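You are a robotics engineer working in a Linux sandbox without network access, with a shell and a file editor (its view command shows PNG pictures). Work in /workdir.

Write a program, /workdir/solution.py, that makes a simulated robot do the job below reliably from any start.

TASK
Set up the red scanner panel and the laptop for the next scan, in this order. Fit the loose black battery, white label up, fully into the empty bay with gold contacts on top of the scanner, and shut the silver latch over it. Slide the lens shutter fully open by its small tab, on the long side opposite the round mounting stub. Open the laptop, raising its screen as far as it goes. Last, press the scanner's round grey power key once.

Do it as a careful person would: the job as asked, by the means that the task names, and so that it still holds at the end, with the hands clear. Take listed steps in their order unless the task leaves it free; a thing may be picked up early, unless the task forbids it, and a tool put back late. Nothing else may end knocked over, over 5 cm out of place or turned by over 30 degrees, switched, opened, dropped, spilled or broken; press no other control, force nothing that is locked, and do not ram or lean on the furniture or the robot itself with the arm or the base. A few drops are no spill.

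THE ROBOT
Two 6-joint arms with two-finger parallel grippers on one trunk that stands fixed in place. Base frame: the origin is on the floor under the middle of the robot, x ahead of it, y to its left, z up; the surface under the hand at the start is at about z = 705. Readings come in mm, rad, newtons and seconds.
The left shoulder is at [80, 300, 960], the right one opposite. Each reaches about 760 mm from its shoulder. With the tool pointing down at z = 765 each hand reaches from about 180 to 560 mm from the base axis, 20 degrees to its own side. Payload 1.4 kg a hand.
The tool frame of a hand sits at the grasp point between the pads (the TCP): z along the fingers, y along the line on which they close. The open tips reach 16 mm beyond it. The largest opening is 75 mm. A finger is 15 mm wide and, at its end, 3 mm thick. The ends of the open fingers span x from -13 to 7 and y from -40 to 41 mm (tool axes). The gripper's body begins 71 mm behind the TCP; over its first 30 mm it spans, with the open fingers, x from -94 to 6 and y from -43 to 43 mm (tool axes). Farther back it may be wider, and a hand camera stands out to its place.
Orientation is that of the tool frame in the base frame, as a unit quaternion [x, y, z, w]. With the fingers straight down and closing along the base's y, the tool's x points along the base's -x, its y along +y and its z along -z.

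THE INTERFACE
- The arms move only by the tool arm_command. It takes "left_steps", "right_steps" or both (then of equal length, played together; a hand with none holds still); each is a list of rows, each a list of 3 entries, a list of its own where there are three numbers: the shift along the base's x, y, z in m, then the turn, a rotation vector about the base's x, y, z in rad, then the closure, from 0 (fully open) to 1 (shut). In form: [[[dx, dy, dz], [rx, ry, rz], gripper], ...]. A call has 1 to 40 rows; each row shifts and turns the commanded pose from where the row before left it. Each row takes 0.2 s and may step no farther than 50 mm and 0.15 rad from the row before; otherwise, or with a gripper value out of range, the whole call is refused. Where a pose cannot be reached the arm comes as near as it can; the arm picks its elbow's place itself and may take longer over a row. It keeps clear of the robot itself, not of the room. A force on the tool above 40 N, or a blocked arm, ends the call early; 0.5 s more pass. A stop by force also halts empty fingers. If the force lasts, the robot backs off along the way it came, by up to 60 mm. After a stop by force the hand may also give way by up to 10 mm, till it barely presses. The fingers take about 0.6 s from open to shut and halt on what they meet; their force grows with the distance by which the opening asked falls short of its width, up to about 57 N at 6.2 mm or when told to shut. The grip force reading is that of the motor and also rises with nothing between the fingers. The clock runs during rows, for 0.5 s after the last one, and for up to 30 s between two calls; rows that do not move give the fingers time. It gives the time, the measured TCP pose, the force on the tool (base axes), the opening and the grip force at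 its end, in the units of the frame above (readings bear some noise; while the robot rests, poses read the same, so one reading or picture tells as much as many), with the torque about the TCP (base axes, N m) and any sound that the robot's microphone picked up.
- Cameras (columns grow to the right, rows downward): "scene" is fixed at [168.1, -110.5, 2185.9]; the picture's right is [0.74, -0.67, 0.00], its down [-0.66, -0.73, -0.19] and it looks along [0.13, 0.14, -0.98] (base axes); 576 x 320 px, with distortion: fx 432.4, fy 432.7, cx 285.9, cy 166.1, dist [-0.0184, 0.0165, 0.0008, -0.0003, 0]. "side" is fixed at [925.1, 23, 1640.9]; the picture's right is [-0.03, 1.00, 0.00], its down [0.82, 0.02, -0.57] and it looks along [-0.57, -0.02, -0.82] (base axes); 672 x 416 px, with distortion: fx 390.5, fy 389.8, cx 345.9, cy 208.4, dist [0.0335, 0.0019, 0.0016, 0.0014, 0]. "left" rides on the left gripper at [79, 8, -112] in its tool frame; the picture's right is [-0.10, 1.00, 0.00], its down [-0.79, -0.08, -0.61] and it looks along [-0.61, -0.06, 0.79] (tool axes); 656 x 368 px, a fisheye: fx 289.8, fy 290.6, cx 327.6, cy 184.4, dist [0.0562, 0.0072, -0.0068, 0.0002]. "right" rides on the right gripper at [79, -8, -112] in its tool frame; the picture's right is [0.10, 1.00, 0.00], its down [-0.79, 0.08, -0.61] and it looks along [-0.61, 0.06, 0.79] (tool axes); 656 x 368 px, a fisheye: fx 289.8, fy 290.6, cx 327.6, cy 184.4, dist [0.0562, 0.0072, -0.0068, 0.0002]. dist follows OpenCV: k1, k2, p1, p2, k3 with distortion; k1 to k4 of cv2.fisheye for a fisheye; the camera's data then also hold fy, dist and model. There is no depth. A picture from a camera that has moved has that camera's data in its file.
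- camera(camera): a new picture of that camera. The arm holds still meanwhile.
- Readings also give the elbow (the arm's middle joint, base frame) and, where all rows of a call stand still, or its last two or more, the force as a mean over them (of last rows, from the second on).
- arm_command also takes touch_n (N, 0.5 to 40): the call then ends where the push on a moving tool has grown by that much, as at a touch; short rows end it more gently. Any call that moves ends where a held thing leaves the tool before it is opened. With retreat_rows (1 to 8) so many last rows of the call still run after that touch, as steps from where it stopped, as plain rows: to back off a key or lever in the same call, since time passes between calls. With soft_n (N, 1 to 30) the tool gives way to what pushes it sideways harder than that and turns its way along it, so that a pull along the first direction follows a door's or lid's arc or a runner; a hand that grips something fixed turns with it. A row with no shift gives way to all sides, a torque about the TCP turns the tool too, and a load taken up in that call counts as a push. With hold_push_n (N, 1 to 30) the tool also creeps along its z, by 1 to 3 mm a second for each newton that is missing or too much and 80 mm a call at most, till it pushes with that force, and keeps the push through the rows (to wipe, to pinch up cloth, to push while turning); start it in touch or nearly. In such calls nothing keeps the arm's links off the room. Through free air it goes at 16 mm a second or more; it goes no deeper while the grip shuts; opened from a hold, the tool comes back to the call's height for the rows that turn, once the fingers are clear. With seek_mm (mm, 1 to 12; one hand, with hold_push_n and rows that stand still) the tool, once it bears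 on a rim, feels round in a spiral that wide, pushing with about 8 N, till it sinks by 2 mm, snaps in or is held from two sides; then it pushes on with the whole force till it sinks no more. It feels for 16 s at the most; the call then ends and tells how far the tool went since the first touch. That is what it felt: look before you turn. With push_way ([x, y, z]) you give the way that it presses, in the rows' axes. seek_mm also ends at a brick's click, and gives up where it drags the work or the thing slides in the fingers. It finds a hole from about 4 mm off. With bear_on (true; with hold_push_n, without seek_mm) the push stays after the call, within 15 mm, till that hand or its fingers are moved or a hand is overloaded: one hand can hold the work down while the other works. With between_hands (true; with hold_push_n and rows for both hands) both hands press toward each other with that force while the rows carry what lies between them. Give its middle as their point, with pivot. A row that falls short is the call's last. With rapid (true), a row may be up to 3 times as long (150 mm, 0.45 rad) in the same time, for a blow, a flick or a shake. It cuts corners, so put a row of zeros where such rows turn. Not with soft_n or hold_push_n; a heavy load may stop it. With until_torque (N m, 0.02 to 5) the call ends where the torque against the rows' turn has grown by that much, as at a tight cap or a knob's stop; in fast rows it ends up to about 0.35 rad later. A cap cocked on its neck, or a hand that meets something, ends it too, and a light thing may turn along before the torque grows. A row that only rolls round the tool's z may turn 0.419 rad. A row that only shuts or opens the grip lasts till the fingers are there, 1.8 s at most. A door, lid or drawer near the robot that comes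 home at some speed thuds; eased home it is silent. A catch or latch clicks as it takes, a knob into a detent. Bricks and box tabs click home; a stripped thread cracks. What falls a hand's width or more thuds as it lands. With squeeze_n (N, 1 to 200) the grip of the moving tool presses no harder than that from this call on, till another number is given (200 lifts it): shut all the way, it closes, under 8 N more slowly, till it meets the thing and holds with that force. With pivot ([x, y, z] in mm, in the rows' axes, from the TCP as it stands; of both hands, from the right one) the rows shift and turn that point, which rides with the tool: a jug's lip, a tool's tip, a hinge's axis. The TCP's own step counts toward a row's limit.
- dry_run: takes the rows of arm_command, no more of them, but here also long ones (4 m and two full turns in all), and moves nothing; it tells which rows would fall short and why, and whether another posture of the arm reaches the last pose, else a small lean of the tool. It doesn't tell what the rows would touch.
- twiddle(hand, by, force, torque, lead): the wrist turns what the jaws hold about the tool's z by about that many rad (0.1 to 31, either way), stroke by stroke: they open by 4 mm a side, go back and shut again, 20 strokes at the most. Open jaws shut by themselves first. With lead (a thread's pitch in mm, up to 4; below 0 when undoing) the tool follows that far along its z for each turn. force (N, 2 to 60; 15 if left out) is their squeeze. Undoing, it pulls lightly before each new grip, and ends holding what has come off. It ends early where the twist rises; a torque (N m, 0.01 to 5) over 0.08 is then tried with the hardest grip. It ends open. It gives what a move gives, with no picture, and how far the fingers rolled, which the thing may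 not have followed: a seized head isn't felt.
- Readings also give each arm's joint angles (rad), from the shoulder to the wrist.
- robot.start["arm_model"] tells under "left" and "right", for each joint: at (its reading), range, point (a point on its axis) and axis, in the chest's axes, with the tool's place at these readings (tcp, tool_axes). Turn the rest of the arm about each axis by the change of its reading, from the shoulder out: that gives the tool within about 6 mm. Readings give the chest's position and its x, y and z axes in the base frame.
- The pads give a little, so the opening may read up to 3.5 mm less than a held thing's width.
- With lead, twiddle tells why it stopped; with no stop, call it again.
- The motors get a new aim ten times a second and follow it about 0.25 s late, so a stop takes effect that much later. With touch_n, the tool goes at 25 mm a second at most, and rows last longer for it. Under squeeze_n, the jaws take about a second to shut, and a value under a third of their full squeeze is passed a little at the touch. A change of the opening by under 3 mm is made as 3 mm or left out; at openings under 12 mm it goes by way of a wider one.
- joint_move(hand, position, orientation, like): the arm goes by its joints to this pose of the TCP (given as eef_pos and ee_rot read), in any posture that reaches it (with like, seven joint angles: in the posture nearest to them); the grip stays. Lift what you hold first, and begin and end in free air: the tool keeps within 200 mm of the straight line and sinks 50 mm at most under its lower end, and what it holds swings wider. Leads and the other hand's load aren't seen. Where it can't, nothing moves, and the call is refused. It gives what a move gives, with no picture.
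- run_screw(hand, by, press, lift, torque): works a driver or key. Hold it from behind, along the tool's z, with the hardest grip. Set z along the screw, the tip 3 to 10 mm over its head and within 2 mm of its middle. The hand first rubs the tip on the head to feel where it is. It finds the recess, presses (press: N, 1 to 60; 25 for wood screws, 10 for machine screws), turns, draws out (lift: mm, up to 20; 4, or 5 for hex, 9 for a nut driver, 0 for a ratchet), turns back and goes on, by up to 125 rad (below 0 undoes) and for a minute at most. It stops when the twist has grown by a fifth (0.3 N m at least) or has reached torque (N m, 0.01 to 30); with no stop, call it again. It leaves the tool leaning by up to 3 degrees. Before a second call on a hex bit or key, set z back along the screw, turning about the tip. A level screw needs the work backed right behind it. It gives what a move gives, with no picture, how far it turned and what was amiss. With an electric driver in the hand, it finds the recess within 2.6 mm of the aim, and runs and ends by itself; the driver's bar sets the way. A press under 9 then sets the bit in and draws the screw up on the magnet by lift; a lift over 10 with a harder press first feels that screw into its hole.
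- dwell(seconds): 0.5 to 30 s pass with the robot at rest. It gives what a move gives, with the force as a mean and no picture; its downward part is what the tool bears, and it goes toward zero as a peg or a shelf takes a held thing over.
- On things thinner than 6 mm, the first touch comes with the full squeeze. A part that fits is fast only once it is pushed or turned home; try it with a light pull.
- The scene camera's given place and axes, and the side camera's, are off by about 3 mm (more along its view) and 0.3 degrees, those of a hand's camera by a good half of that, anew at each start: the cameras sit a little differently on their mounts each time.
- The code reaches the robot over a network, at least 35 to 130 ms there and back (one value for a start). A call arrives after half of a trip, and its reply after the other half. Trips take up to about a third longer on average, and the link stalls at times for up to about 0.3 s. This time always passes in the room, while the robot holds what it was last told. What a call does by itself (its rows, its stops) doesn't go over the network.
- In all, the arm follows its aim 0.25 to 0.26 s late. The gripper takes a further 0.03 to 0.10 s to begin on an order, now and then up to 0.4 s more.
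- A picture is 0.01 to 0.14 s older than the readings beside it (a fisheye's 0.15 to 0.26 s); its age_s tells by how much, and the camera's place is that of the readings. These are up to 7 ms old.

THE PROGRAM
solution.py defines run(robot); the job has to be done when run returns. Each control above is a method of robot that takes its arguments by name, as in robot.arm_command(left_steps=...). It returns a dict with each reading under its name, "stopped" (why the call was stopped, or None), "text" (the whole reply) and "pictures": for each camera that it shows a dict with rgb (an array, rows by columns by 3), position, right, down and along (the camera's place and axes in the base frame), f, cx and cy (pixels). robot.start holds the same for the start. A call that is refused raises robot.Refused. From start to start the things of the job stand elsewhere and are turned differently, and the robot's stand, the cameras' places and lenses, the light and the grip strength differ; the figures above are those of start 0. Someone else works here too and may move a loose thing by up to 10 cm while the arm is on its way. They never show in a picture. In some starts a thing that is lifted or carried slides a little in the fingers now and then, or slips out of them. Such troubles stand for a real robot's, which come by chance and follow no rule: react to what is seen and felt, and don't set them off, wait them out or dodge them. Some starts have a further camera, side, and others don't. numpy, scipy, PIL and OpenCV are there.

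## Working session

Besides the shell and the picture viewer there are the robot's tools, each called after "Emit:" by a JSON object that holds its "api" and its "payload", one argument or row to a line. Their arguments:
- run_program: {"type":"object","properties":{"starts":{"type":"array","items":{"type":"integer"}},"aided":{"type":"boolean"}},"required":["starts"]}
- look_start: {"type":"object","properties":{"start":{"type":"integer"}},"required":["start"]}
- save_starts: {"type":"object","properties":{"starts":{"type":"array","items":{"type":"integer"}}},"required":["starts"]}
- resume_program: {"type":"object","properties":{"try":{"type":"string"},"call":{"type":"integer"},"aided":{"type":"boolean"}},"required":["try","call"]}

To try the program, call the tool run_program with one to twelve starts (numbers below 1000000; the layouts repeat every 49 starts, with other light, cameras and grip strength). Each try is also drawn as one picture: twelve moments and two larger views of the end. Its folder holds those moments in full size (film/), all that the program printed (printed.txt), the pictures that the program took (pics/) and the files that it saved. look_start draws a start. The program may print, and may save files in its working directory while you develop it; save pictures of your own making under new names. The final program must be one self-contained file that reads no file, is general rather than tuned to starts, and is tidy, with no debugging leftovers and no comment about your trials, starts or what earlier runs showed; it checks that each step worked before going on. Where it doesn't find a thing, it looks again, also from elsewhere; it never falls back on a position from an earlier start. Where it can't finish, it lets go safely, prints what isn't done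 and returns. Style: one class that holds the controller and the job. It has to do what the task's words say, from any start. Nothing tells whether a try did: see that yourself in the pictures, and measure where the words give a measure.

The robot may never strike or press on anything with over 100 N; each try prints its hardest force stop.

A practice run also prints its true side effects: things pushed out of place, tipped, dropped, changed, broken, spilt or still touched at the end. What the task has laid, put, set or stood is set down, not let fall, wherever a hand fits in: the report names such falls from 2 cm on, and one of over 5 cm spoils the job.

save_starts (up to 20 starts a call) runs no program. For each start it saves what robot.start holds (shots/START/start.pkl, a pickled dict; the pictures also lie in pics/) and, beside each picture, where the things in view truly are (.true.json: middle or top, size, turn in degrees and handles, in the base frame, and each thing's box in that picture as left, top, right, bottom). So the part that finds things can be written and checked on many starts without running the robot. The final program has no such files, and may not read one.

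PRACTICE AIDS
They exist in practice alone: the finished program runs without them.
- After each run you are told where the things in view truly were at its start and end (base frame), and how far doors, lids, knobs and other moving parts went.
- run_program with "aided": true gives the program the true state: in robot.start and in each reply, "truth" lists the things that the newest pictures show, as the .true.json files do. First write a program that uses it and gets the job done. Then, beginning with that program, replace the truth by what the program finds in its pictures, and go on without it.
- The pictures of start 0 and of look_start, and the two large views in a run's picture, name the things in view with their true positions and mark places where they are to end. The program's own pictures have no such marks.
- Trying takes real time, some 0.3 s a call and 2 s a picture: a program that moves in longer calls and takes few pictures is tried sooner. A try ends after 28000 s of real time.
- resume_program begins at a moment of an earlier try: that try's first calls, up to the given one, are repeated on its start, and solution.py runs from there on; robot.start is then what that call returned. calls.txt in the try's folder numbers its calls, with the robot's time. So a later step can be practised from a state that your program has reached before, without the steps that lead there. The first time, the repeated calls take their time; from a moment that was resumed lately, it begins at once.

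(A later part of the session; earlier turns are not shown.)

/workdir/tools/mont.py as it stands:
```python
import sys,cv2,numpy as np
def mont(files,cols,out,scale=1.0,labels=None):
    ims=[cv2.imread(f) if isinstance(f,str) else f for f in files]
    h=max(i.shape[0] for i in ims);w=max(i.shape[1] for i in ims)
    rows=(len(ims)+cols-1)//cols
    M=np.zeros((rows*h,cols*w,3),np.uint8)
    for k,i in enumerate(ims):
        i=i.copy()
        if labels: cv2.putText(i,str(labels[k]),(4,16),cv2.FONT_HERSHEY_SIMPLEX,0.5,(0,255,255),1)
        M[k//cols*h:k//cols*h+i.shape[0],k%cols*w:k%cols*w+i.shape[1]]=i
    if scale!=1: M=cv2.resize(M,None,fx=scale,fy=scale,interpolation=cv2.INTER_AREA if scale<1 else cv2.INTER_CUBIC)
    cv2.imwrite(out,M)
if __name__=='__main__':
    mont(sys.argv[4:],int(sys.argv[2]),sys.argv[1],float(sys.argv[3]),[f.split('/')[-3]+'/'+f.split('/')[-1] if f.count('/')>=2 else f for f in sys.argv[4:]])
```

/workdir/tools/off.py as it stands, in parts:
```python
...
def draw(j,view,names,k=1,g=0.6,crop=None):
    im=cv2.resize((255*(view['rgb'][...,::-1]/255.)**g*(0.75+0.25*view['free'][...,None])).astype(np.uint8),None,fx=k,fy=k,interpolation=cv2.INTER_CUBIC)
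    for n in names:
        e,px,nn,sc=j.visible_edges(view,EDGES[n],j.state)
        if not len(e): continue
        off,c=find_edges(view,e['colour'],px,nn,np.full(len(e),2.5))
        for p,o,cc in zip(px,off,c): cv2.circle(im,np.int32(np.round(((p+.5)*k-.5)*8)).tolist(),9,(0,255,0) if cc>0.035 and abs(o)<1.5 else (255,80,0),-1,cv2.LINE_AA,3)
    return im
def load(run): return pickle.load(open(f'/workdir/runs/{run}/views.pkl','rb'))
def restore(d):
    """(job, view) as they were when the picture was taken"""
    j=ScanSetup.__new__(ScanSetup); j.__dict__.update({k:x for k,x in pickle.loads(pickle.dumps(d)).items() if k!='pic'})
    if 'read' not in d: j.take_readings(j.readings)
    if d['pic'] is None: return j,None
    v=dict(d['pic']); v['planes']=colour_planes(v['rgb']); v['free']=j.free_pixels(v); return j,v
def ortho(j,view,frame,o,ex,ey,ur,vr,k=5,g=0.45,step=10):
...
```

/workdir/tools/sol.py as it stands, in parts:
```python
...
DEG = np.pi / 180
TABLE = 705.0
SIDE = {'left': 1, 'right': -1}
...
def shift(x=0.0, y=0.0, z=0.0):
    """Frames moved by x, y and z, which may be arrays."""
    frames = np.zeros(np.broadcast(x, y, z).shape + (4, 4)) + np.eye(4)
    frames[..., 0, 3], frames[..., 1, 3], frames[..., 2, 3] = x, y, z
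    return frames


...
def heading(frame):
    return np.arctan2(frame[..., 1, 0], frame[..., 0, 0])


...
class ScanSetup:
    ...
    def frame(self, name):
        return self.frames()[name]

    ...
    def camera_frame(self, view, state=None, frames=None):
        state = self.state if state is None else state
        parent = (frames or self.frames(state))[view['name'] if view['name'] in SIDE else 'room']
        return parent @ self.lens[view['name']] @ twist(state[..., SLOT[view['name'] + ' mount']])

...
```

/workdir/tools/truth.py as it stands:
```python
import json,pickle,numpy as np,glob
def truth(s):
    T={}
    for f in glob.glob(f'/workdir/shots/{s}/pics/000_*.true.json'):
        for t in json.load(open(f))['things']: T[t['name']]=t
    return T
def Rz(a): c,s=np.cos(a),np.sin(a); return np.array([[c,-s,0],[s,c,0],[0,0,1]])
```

```bash
cd /workdir && tools/pr 049_start328 150 | awk '/DONE press the power/{f=1} f' | grep -v "see .*True" | head -90
```

```text
DONE press the power key t320
drag scanner right hold [ 82.3 176.   46.8 112.  -30.  -19.1] load [ -3.6 -14.5   0. ] to [-15.6 -57.5   0.    0.    0.   -2.3] t320
push 11/3 of 60 12.0 N soft 2.9 w 0.0 r t335 err [-1.9 -0.6  0.8] [1.4 1.2 0.9] F [-2.3, -7.6, 0.9] w 0.0 45.7
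push 11/25 of 60 9.2 N soft 3.1 w 0.1 r t337 err [-2.2  0.7  1.2] [-1.3  0.6 -1.5] F [-2.5, -16.4, 1.0] w 0.0 46.0
push 12/14 of 60 14.2 N soft 3.0 w 0.2 r t338 err [-1.6 -0.   0.9] [ 0.   1.3 -0.4] F [-6.4, -12.1, 3.3] w 0.0 45.9
push 13/15 of 60 16.4 N soft 3.0 w 0.3 r t339 err [-1.7 -0.1  1.3] [ 0.3  1.5 -0.4] F [-3.1, -17.4, 2.1] w 0.0 46.6
push 15/16 of 60 18.5 N soft 2.9 w 0.5 r t340 err [-2.5 -0.2  1.1] [ 0.6  1.5 -0.3] F [-4.2, -17.4, 2.8] w 0.0 45.7
push 19/19 of 60 18.9 N soft 2.9 w 0.6 r t342 err [-3.4 -0.6  0.8] [ 0.7  1.7 -0.3] F [-3.4, -20.9, -0.9] w 0.0 45.9
push 24/27 of 60 18.9 N soft 2.9 w 0.7 r t343 err [-5.5  0.2  0.9] [ 0.5  1.8 -0.6] F [-4.5, -19.4, -0.5] w 0.0 45.7
push 30/34 of 60 19.9 N soft 2.9 w 0.9 r t345 err [-6.8 -0.5  0.6] [ 0.2  2.  -0.5] F [-5.9, -24.5, 0.3] w 0.0 46.0
push 30/42 of 60 21.3 N soft 2.9 w 0.9 r t346 err [-7.6  0.8  0.8] [-0.5  2.1 -2. ] F [-8.6, -28.2, 1.7] w 0.0 45.5
push 31/33 of 60 26.3 N soft 2.8 w 1.0 r t348 err [-7.3 -0.2  1.1] [ 0.7  3.3 -0.4] F [-7.9, -23.9, 3.9] w 0.0 45.6
push 32/34 of 60 28.5 N soft 2.8 w 1.1 r t349 err [-9.4  0.   0.5] [ 0.9  3.9 -0.8] F [-7.6, -31.6, 3.7] w 0.0 46.2
push 32/35 of 60 30.0 N soft 2.8 w 1.1 r t350 err [-9.7  0.4  0.6] [ 1.   3.9 -1.1] F [-7.6, -33.5, 3.4] w 0.0 46.0
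dragged [-19.7 -15.9  -0.5   0.2  -0.1  -8.2]; from home [ 82.8 -72.7  -1.6  -0.6  -0.1 -44.8] t360
drag scanner right hold [ 32.3 176.   46.8 112.  -30.  -19.1] load [ -3.5 -13.9   0. ] to [ -7.1 -35.6   0.    0.    0.    5.4] t360
push 4/3 of 42 11.4 N soft 3.0 w 0.0 r t375 err [-2.3  1.2  2.7] [ 1.4  0.7 -0.1] F [-4.6, -11.5, 1.6] w 0.0 46.5
push 4/12 of 42 11.1 N soft 3.0 w 0.3 r t377 err [-2.2  1.6  2.5] [ 1.6  1.8 -0.2] F [-6.8, -14.9, 2.9] w 0.0 45.3
push 5/7 of 42 15.3 N soft 3.0 w 0.6 r t378 err [-3.   1.5  2.6] [ 1.6  1.6 -0.1] F [-4.6, -17.5, 1.5] w 0.0 46.1
push 5/8 of 42 17.5 N soft 2.9 w 1.0 r t379 err [-3.6  2.2  2.7] [ 2.   1.5 -0.2] F [-7.6, -16.7, 4.0] w 0.0 46.2
push 5/8 of 42 20.0 N soft 2.9 w 1.3 r t380 err [-4.   2.8  2.5] [ 2.2  1.6 -0.3] F [-7.9, -17.4, 4.5] w 0.0 45.9
push 5/8 of 42 22.5 N soft 2.9 w 1.6 r t381 err [-4.2  3.2  2.5] [ 2.3  1.6 -0.3] F [-7.8, -22.5, 4.2] w 0.0 45.4
push 6/8 of 42 25.1 N soft 2.9 w 2.0 r t382 err [-5.   3.1  2.7] [2.3 1.6 0. ] F [-9.3, -21.0, 4.9] w 0.0 46.4
push 6/9 of 42 27.3 N soft 2.9 w 2.3 r t383 err [-5.2  3.5  2.7] [ 2.5  1.9 -0.1] F [-8.6, -28.0, 3.8] w 0.0 45.9
push 7/9 of 42 29.8 N soft 2.9 w 2.7 r t384 err [-6.   3.3  2.7] [ 2.6  1.8 -0.2] F [-10.0, -30.1, 3.8] w 0.0 45.8
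dragged [ 0.2 -0.1 -0.   0.1 -0.1  0.1]; from home [ 82.8 -72.8  -1.6  -0.6  -0.2 -44.8] t394
drag scanner right hold [-12.7 175.   46.8 118.7  -0.  -37.8] load [ -3.  -12.1   0. ] to [ -5.1 -33.9   0.    0.    0.   10.9] t394
push 2/3 of 57 9.9 N soft 3.7 w 0.0 r t406 err [-3.9  3.8 -1.6] [1.1 1.3 0.1] F [0.5, -14.3, -2.6] w 0.0 45.4
push 2/6 of 57 10.2 N soft 3.7 w -0.2 r t407 err [-3.9  4.1 -2. ] [0.9 1.2 0.6] F [-7.6, -7.7, 0.2] w 0.0 45.8
push 2/5 of 57 12.8 N soft 3.7 w -0.4 r t408 err [-4.3  4.7 -1.6] [1.1 1.3 0.4] F [-6.7, -9.4, 0.3] w 0.0 45.8
push 3/5 of 57 15.1 N soft 3.7 w -0.6 r t410 err [-5.1  4.6 -1.6] [1.1 1.2 0.3] F [-5.3, -13.5, -2.0] w 0.0 45.7
push 3/6 of 57 17.2 N soft 3.7 w -0.7 r t411 err [-5.2  5.  -1.5] [1.2 1.5 0.3] F [-7.5, -16.4, -0.4] w 0.0 45.7
push 3/6 of 57 19.5 N soft 3.6 w -0.9 r t412 err [-5.6  5.7 -1.5] [1.4 1.8 0.3] F [-9.5, -16.4, -0.7] w 0.0 45.4
push 3/6 of 57 21.8 N soft 3.6 w -1.1 r t413 err [-6.   6.4 -1.4] [1.8 2.3 0. ] F [-6.4, -22.3, -2.3] w 0.0 46.1
push 4/6 of 57 24.1 N soft 3.6 w -1.2 r t414 err [-7.7  6.6 -1.5] [1.7 2.2 0.3] F [-11.5, -15.2, 1.4] w 0.0 46.1
push 4/7 of 57 26.2 N soft 3.6 w -1.4 r t416 err [-7.7  7.2 -1.5] [ 2.2  2.9 -0.2] F [-7.9, -26.7, 0.0] w 0.0 46.3
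push 4/7 of 57 28.5 N soft 3.6 w -1.5 r t417 err [-8.3  8.  -2. ] [2.  2.6 0.5] F [-14.3, -20.3, 0.1] w 0.0 45.2
push 4/7 of 57 30.0 N soft 3.6 w -1.7 r t418 err [-8.7  8.2 -1.8] [1.9 2.6 0.7] F [-11.9, -27.4, -1.9] w 0.0 46.3
dragged [ 0.   0.1  0.1  0.1 -0.1  0.1]; from home [ 82.7 -72.6  -1.5  -0.5  -0.2 -44.7] t427
drag scanner right hold [ 82.3 176.   46.8 112.  -30.  -19.1] load [ -3.6 -14.5   0. ] to [-12.8 -48.    0.    0.    0.   -1.9] t427
push 4/3 of 50 12.0 N soft 2.6 w 0.0 r t440 err [-3.5  0.4  0.1] [0.8 0.7 0. ] F [-3.7, -10.0, -0.5] w 0.0 45.8
push 4/12 of 50 11.6 N soft 2.6 w 0.0 r t442 err [-3.1  0.8  0. ] [-0.1  0.9 -1.2] F [-6.3, -17.7, -1.2] w 0.0 46.1
push 5/7 of 50 16.1 N soft 2.6 w 0.0 r t443 err [-3.8  0.4  0.6] [ 0.2  1.2 -0.4] F [-9.3, -13.6, 2.4] w 0.0 46.3
push 5/8 of 50 18.4 N soft 2.6 w 0.1 r t444 err [-4.4  0.9  0.6] [ 0.7  1.7 -1.1] F [-6.2, -20.9, 1.1] w 0.0 45.5
push 6/8 of 50 21.0 N soft 2.6 w 0.1 r t445 err [-4.7  0.9  0.4] [ 0.9  1.7 -1. ] F [-8.5, -18.4, 2.0] w 0.0 45.9
push 6/9 of 50 23.3 N soft 2.6 w 0.2 r t446 err [-4.8  1.1  0.7] [ 0.8  1.3 -0.9] F [-8.6, -20.7, 1.5] w 0.0 45.4
push 7/9 of 50 26.0 N soft 2.6 w 0.3 r t447 err [-5.4  0.6  0.4] [ 0.9  1.5 -0.7] F [-9.5, -23.0, 1.9] w 0.0 46.0
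push 7/10 of 50 28.3 N soft 2.5 w 0.3 r t448 err [-5.7  1.2  0.6] [ 1.2  1.8 -1.1] F [-10.1, -30.2, 1.9] w 0.0 45.7
push 8/10 of 50 30.0 N soft 2.5 w 0.4 r t449 err [-6.3  0.6  0.4] [ 1.5  2.3 -1.4] F [-11.1, -32.1, 1.8] w 0.0 45.3
dragged [ 0.2 -0.2 -0.3  0.2 -0.   0. ]; from home [ 82.7 -72.7  -1.8  -0.6  -0.3 -44.7] t460
drag scanner right hold [140.4  47.5  52.3 169.1  -0.  -61.6] load [-8.  8.  0.] to [-8.4  7.8  0.   0.   0.   4.6] t460
push 10/3 of 20 9.1 N soft 5.2 w 0.0 r t474 err [0.  1.2 2.2] [-1.1 -0.9 -2. ] F [-2.2, 5.7, -9.6] w 7.3 60.1
push 19/13 of 20 7.7 N soft 5.6 w 0.0 r t475 err [0.6 0.8 1.6] [-0.8 -1.1 -1.7] F [-2.3, 3.7, -3.6] w 7.3 60.2
shutter 30.5 t490
dragged [-8.5  7.8  0.3 -0.2 -0.1  3.6]; from home [ 81.5 -60.8  -2.5  -0.6   0.5 -41.2] t490
push 3/3 of 14 0.0 N soft 5.4 w 0.0 r t503 err [-0.7  0.1  0.3] [-0.  -0.2 -0.1] F [1.8, 1.6, -1.9] w 0.0 41.7
push 4/6 of 14 0.0 N soft 5.4 w 0.1 r t504 err [ 0.2 -0.5  0. ] [ 0.2 -0.3  0. ] F [2.0, 3.5, -1.1] w 0.0 42.0
push 10/7 of 14 1.9 N soft 5.3 w 0.1 r t505 err [-2.3 -0.2  0.1] [-0.5  0.2  0. ] F [2.0, 2.9, -2.3] w 0.0 41.5
push 10/13 of 14 1.3 N soft 5.4 w 0.1 r t506 err [ 0.7 -0.1  0.4] [ 0.6 -0.3  0. ] F [1.7, 3.7, -1.5] w 0.0 41.8
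push 12/13 of 14 3.4 N soft 5.3 w 0.2 r t507 err [-0.2  0.2  0.1] [ 0.4 -0.2  0.1] F [0.4, 4.9, -1.7] w 0.0 41.1
push 12/14 of 14 3.6 N soft 5.4 w 0.3 r t508 err [0.  0.2 0.1] [ 0.4 -0.2  0.1] F [2.2, 6.6, -0.6] w 0.0 41.1
push 12/14 of 14 5.4 N soft 5.3 w 0.3 r t509 err [-0.2 -0.5 -0.1] [ 0.2 -0.3  0.4] F [2.1, 6.7, -0.6] w 0.0 41.2
push 13/14 of 14 6.0 N soft 5.3 w 0.2 r t510 err [-0.   0.1 -0.5] [ 0.3 -0.4  0.3] F [1.8, 8.2, -0.7] w 0.0 41.7
shutter 36.0 t516
drag scanner right hold [ 32.3 176.   46.8 112.  -30.  -19.1] load [ -3.5 -13.9   0. ] to [ -7.1 -35.6   0.    0.    0.    5.4] t516
push 6/3 of 42 11.4 N soft 3.3 w 0.0 r t530 err [-3.3  1.4 -0.7] [1.  0.3 0. ] F [-3.4, -9.2, -0.1] w 0.0 41.1
push 7/18 of 42 10.5 N soft 3.3 w -0.1 r t531 err [-2.7  1.2 -0.7] [0.7 2.  0.2] F [-9.5, -9.9, 2.7] w 0.0 41.7
push 7/10 of 42 15.3 N soft 3.3 w -0.1 r t532 err [-3.5  1.9 -0. ] [0.5 1.5 0.1] F [-1.5, -18.6, -2.3] w 0.0 41.4
push 7/10 of 42 17.7 N soft 3.3 w -0.1 r t533 err [-3.4  2.5  0.1] [0.5 1.3 0.1] F [-4.5, -17.6, -1.6] w 0.0 41.9
push 8/10 of 42 20.1 N soft 3.3 w -0.1 r t535 err [-4.3  2.1  0.2] [ 0.7  1.5 -0.1] F [-5.2, -20.8, -0.9] w 0.0 41.8
push 8/11 of 42 22.2 N soft 3.3 w -0.1 r t536 err [-4.4  2.8  0.1] [0.7 1.6 0.2] F [-8.9, -18.4, 1.1] w 0.0 41.4
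push 9/11 of 42 24.6 N soft 3.3 w -0.1 r t537 err [-5.2  2.4  0.2] [0.9 1.8 0.2] F [-7.9, -21.5, 1.2] w 0.0 41.6
push 9/12 of 42 26.7 N soft 3.3 w -0.1 r t538 err [-5.5  3.   0.2] [ 1.4  2.7 -0.4] F [-6.7, -27.8, 0.3] w 0.0 41.6
push 9/12 of 42 29.1 N soft 3.3 w -0.1 r t539 err [-5.8  3.5  0.2] [ 1.5  2.7 -0.4] F [-6.9, -28.9, 1.0] w 0.0 41.6
push 9/12 of 42 30.0 N soft 3.3 w -0.0 r t540 err [-5.7  3.7  0.1] [1.1 2.1 0.1] F [-10.3, -25.5, 2.0] w 0.0 41.4
dragged [-0.9 -2.1  0.6  0.1 -0.3  0.5]; from home [ 79.7 -61.6  -1.4  -0.5   0.3 -40.6] t550
drag scanner right hold [141.6  47.   50.3 163.1  -0.  -76.1] load [-8.1  8.1  0. ] to [-8.5  7.8  0.   0.   0.   4.6] t550
push 11/3 of 20 9.1 N soft 5.3 w 0.0 r t564 err [0.3 1.2 2.1] [-1.1 -0.7 -2.1] F [-3.3, 3.7, -5.0] w 7.3 60.5
push 20/14 of 20 7.6 N soft 5.8 w 0.0 r t566 err [ 1.2 -0.3  1.3] [-1.  -0.7 -1.7] F [-2.8, 4.6, -1.0] w 7.3 59.9
shutter 30.5 t578
dragged [-8.4  7.7 -0.5 -0.1 -0.3  4. ]; from home [ 78.  -50.   -2.7  -0.7   0.5 -36.7] t578
push 1/3 of 14 0.0 N soft 5.1 w 0.0 r t593 err [ 0.8 -0.1  1.4] [ 0.1 -0.4  0.1] F [-1.0, -0.2, 1.5] w 0.0 43.0
push 8/4 of 14 1.9 N soft 5.0 w 0.4 r t594 err [-1.9 -0.   0.3] [-0.9  0.1 -0.4] F [-0.1, 1.0, 1.5] w 0.0 42.7
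push 10/11 of 14 1.1 N soft 5.1 w 0.5 r t595 err [-0.2 -0.  -0.7] [-0.2  0.   0. ] F [1.6, 2.0, -0.8] w 0.0 42.7
push 11/13 of 14 1.3 N soft 5.1 w 0.3 r t596 err [ 0.   0.4 -0.6] [-0.  -0.   0.1] F [2.5, 4.6, -2.8] w 0.0 42.7
push 12/14 of 14 3.2 N soft 5.0 w 0.1 r t597 err [-0.8  0.4 -0.8] [-0.   0.1  0.3] F [-3.3, 4.4, -1.0] w 0.0 42.6
push 12/14 of 14 5.1 N soft 5.0 w -0.1 r t598 err [-0.6  0.1 -0.7] [-0.   0.1  0.4] F [-0.1, 7.2, -2.5] w 0.0 42.6
push 13/14 of 14 6.0 N soft 5.0 w -0.3 r t599 err [-0.2 -0.3 -0.3] [-0.1 -0.   0.2] F [2.3, 7.3, -2.6] w 0.0 42.6
shutter 36.5 t605
drag scanner right hold [ -8.9 173.6  46.8 119.7 -21.1 -49.8] load [ -3.  -12.1   0. ] to [ -4.6 -27.1   0.    0.    0.    8.7] t605
```

View /workdir/runs/049_start328/film.png

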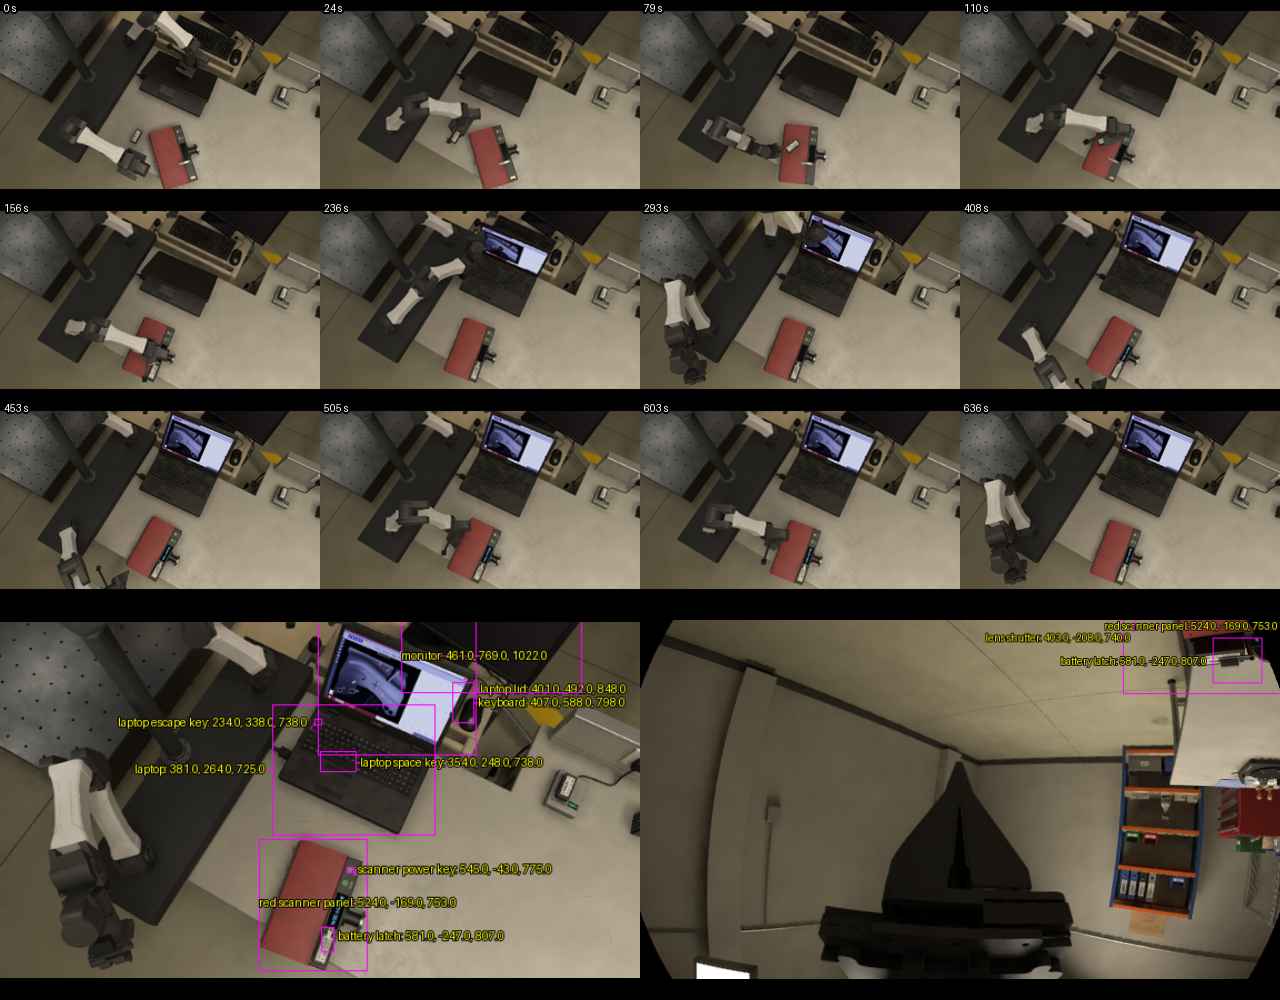

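```bash
cd /workdir && cat > /tmp/a.py <<'E'
from off import *
V=load('049_start328')
for i,d in enumerate(V):
    if d['pic'] is not None:
        j,_=restore({**d,'pic':None}); 
        if 'scanner' in j.anchor:
            S=j.frame('scanner'); c=j.camera_frame(d['pic']) if d['pic']['name'] in j.lens else None
            if d['pic']['name'] in SIDE: print(i,d['pic']['name'],round(d['readings']['t']),np.round(S[:3,3]),np.round(heading(S)/DEG),np.round(S[:2,2]/DEG,1),np.round(c[:3,3]),end=' | ')
ims=[]
for i in (4,len(V)-3):
    j,v=restore(V[i]); print(v['name'])
    ims.append(ortho(j,v,shift(z=TABLE),(0,0,0),(1,0,0),(0,1,0),(150,900),(-450,50),k=1.3,step=50,g=0.7))
cv2.imwrite('/workdir/v/a.png',np.hstack(ims))
E
tools/py < /tmp/a.py
```

```text
6 right 13 [ 607. -133.  705.] -135.0 [-0. -0.] [ 342. -147.  954.] | 7 right 16 [ 616. -133.  705.] -135.0 [-0. -0.] [ 540. -138. 1035.] | 8 right 24 [ 615. -136.  705.] -135.0 [-0. -0.] [ 371. -207.  932.] | 9 right 27 [ 615. -138.  704.] -135.0 [-0. -0.] [ 366. -213.  883.] | 10 right 34 [ 616. -138.  704.] -135.0 [-0. -0.] [ 367. -211.  889.] | 11 right 40 [ 616. -139.  704.] -135.0 [-0. -0.] [ 535. -106.  958.] | 12 right 62 [ 615. -139.  704.] -135.0 [-0. -0.] [ 403. -372.  792.] | 15 right 99 [ 488. -177.  704.] -174.0 [-0. -0.] [ 462. -178. 1037.] | 16 right 104 [ 489. -177.  703.] -174.0 [ 0.1 -0.2] [ 228. -225.  903.] | 17 right 109 [ 490. -177.  702.] -174.0 [-0.2 -0.6] [ 374. -220.  964.] | 18 right 111 [ 490. -177.  703.] -174.0 [-0.4 -0.6] [ 376. -220.  939.] | 19 right 118 [ 489. -177.  703.] -174.0 [-0.5 -0.6] [ 376. -220.  944.] | 20 right 121 [ 489. -177.  703.] -174.0 [-0.6 -0.6] [ 561. -362.  957.] | 21 right 124 [ 491. -178.  703.] -174.0 [-0.6 -0.5] [ 545. -353.  940.] | 22 right 136 [ 491. -178.  703.]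 -174.0 [-0.6 -0.5] [ 562. -356.  914.] | 23 right 140 [ 492. -179.  703.] -174.0 [-0.4 -0.6] [ 563. -355.  959.] | 24 right 144 [ 492. -179.  703.] -174.0 [-0.3 -0.6] [ 527. -289.  981.] | 25 right 147 [ 492. -179.  703.] -174.0 [-0.4 -0.5] [ 524. -287.  960.] | 26 right 170 [ 492. -179.  703.] -174.0 [-0.5 -0.4] [ 535. -246.  993.] | 27 right 173 [ 494. -179.  703.] -172.0 [-0.  -0.4] [ 385. -252.  923.] | 28 right 175 [ 494. -179.  703.] -172.0 [-0.1 -0.2] [ 383. -251.  899.] | 29 right 197 [ 494. -179.  703.] -172.0 [-0.2 -0.2] [ 233. -251.  898.] | 30 right 201 [ 494. -179.  703.] -172.0 [-0.3 -0.4] [ 413. -105.  900.] | 35 right 246 [ 494. -179.  702.] -172.0 [-0.3 -0.5] [486. -26. 959.] | 38 left 264 [ 494. -180.  702.] -172.0 [-0.3 -0.5] [ 380. -102. 1053.] | 41 left 300 [ 493. -180.  702.] -172.0 [-0.1 -0.5] [ 287.  193. 1048.] | 44 right 310 [ 493. -179.  703.] -172.0 [-0.1 -0.7] [ 575. -105.  952.] | 45 right 312 [ 494. -178.  703.] -172.0 [ 0.1 -0.6] [ 579. -104.  928.] | 46 right 320 [ 494. -178.  703.] -172.0 [ 0.1 -0.6] [ 546. -167.  971.] | 47 right 327 [ 495. -178.  703.] -172.0 [ 0.1 -0.5] [ 322. -459.  822.] | 50 right 360 [ 513. -163.  702.] -180.0 [ 0.2 -0.7] [ 493. -166. 1028.] | 51 right 367 [ 513. -163.  702.] -180.0 [ 0.3 -0.5] [ 355. -415.  834.] | 54 right 394 [ 513. -163.  702.] 180.0 [ 0.3 -0.6] [ 491. -164. 1028.] | 55 right 400 [ 513. -163.  702.] -180.0 [ 0.4 -0.4] [ 406. -434.  802.] | 58 right 427 [ 513. -163.  702.] 180.0 [ 0.3 -0.5] [ 491. -163. 1027.] | 59 right 434 [ 513. -163.  702.] -180.0 [ 0.3 -0.4] [ 310. -414.  841.] | 62 right 460 [ 513. -163.  702.] 180.0 [ 0.5 -0.6] [ 489. -164. 1036.] | 63 right 467 [ 513. -163.  702.] -180.0 [ 0.5 -0.5] [ 210. -219.  829.] | 66 right 485 [ 521. -169.  702.] -176.0 [-0.3 -0.6] [ 494. -174.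 1035.] | 67 right 490 [ 521. -169.  702.] -176.0 [-0.1 -0.6] [ 258. -215.  901.] | 68 right 496 [ 522. -169.  702.] -176.0 [-0.2 -0.7] [ 371. -254.  924.] | 69 right 499 [ 522. -169.  702.] -176.0 [-0.2 -0.8] [ 373. -252.  902.] | 70 right 516 [ 522. -169.  702.] -176.0 [-0.2 -0.8] [ 256. -233.  896.] | 71 right 521 [ 522. -169.  702.] -176.0 [-0.4 -0.9] [ 378. -431.  827.] | 74 right 550 [ 523. -167.  702.] -176.0 [-0.3 -0.7] [ 501. -168. 1032.] | 75 right 557 [ 523. -167.  703.] -176.0 [-0.  -0.6] [ 212. -250.  796.] | 78 right 574 [ 531. -172.  702.] -172.0 [-0.5 -0.8] [ 324. -259. 1008.] | 79 right 578 [ 532. -172.  702.] -172.0 [-0.1 -0.8] [ 262. -245.  889.] | 80 right 586 [ 532. -172.  702.] -172.0 [-0.1 -0.9] [ 404. -285.  919.] | 81 right 589 [ 532. -172.  702.] -172.0 [-0.1 -0.9] [ 403. -281.  894.] | 82 right 605 [ 532. -172.  702.] -172.0 [-0.2 -0.9] [ 271. -248.  896.] | 83 right 611 [ 531. -172.  702.] -172.0 [-0.4 -1.1] [ 431. -414.  793.] | 86 right 633 [ 532. -171.  702.] -171.0 [-0.5 -0.8] [ 333. -261. 1005.] | scene
scene
```

View /workdir/v/a.png

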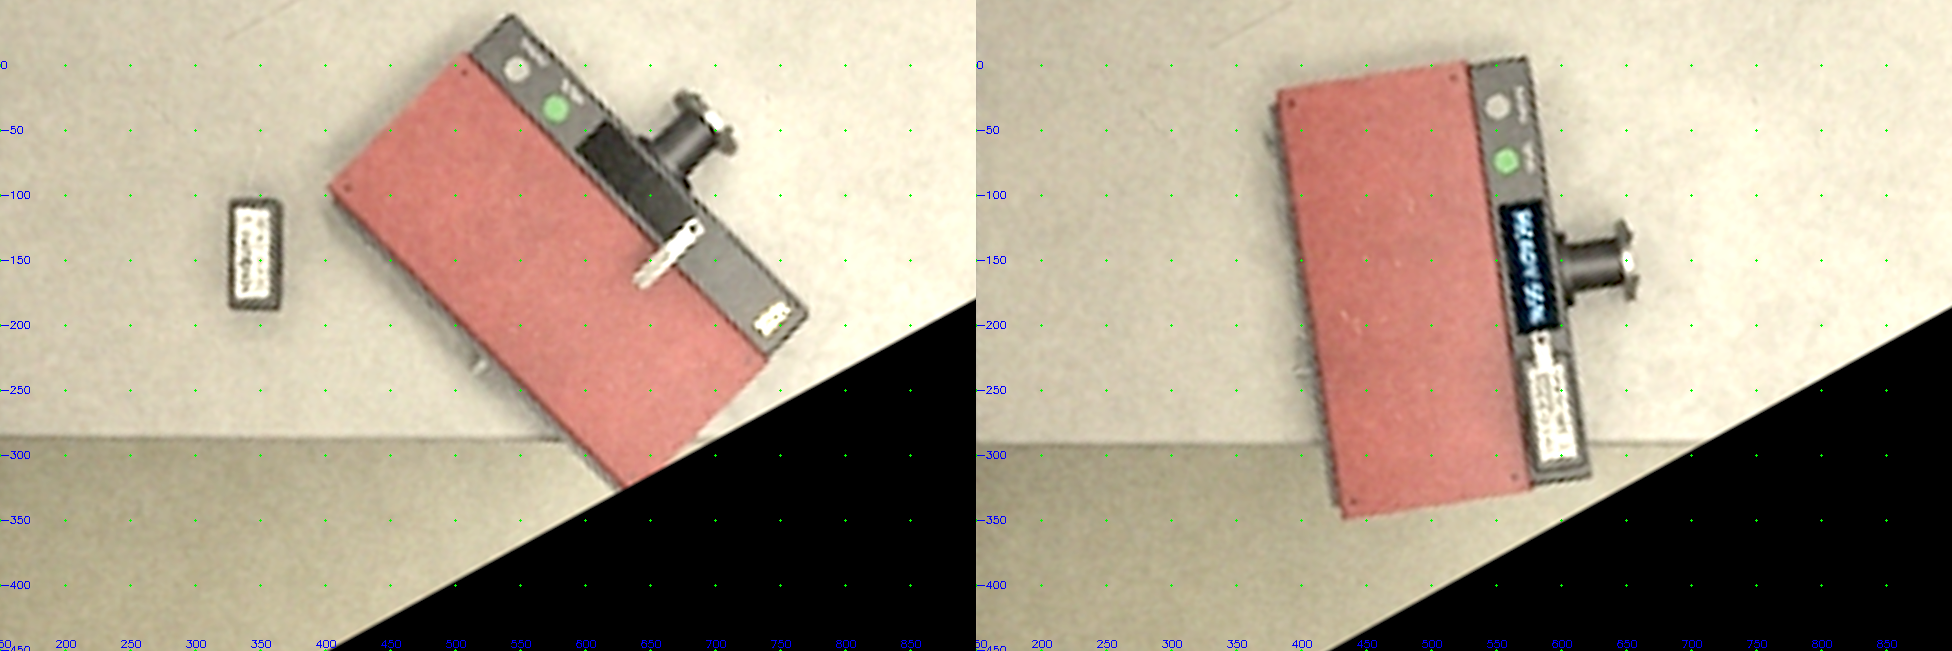

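```bash
cd /workdir && cat > /tmp/a.py <<'E'
from off import *
V=load('049_start328'); ims=[]
for i in (12,47,55,83,75,71):
    j,v=restore(V[i]); ims.append(draw(j,v,[],k=1.5,g=0.45))
cv2.imwrite('/workdir/v/a.png',np.vstack([np.hstack(ims[k:k+2]) for k in range(0,6,2)]))
E
tools/py < /tmp/a.py
```

```text
(no output)
```

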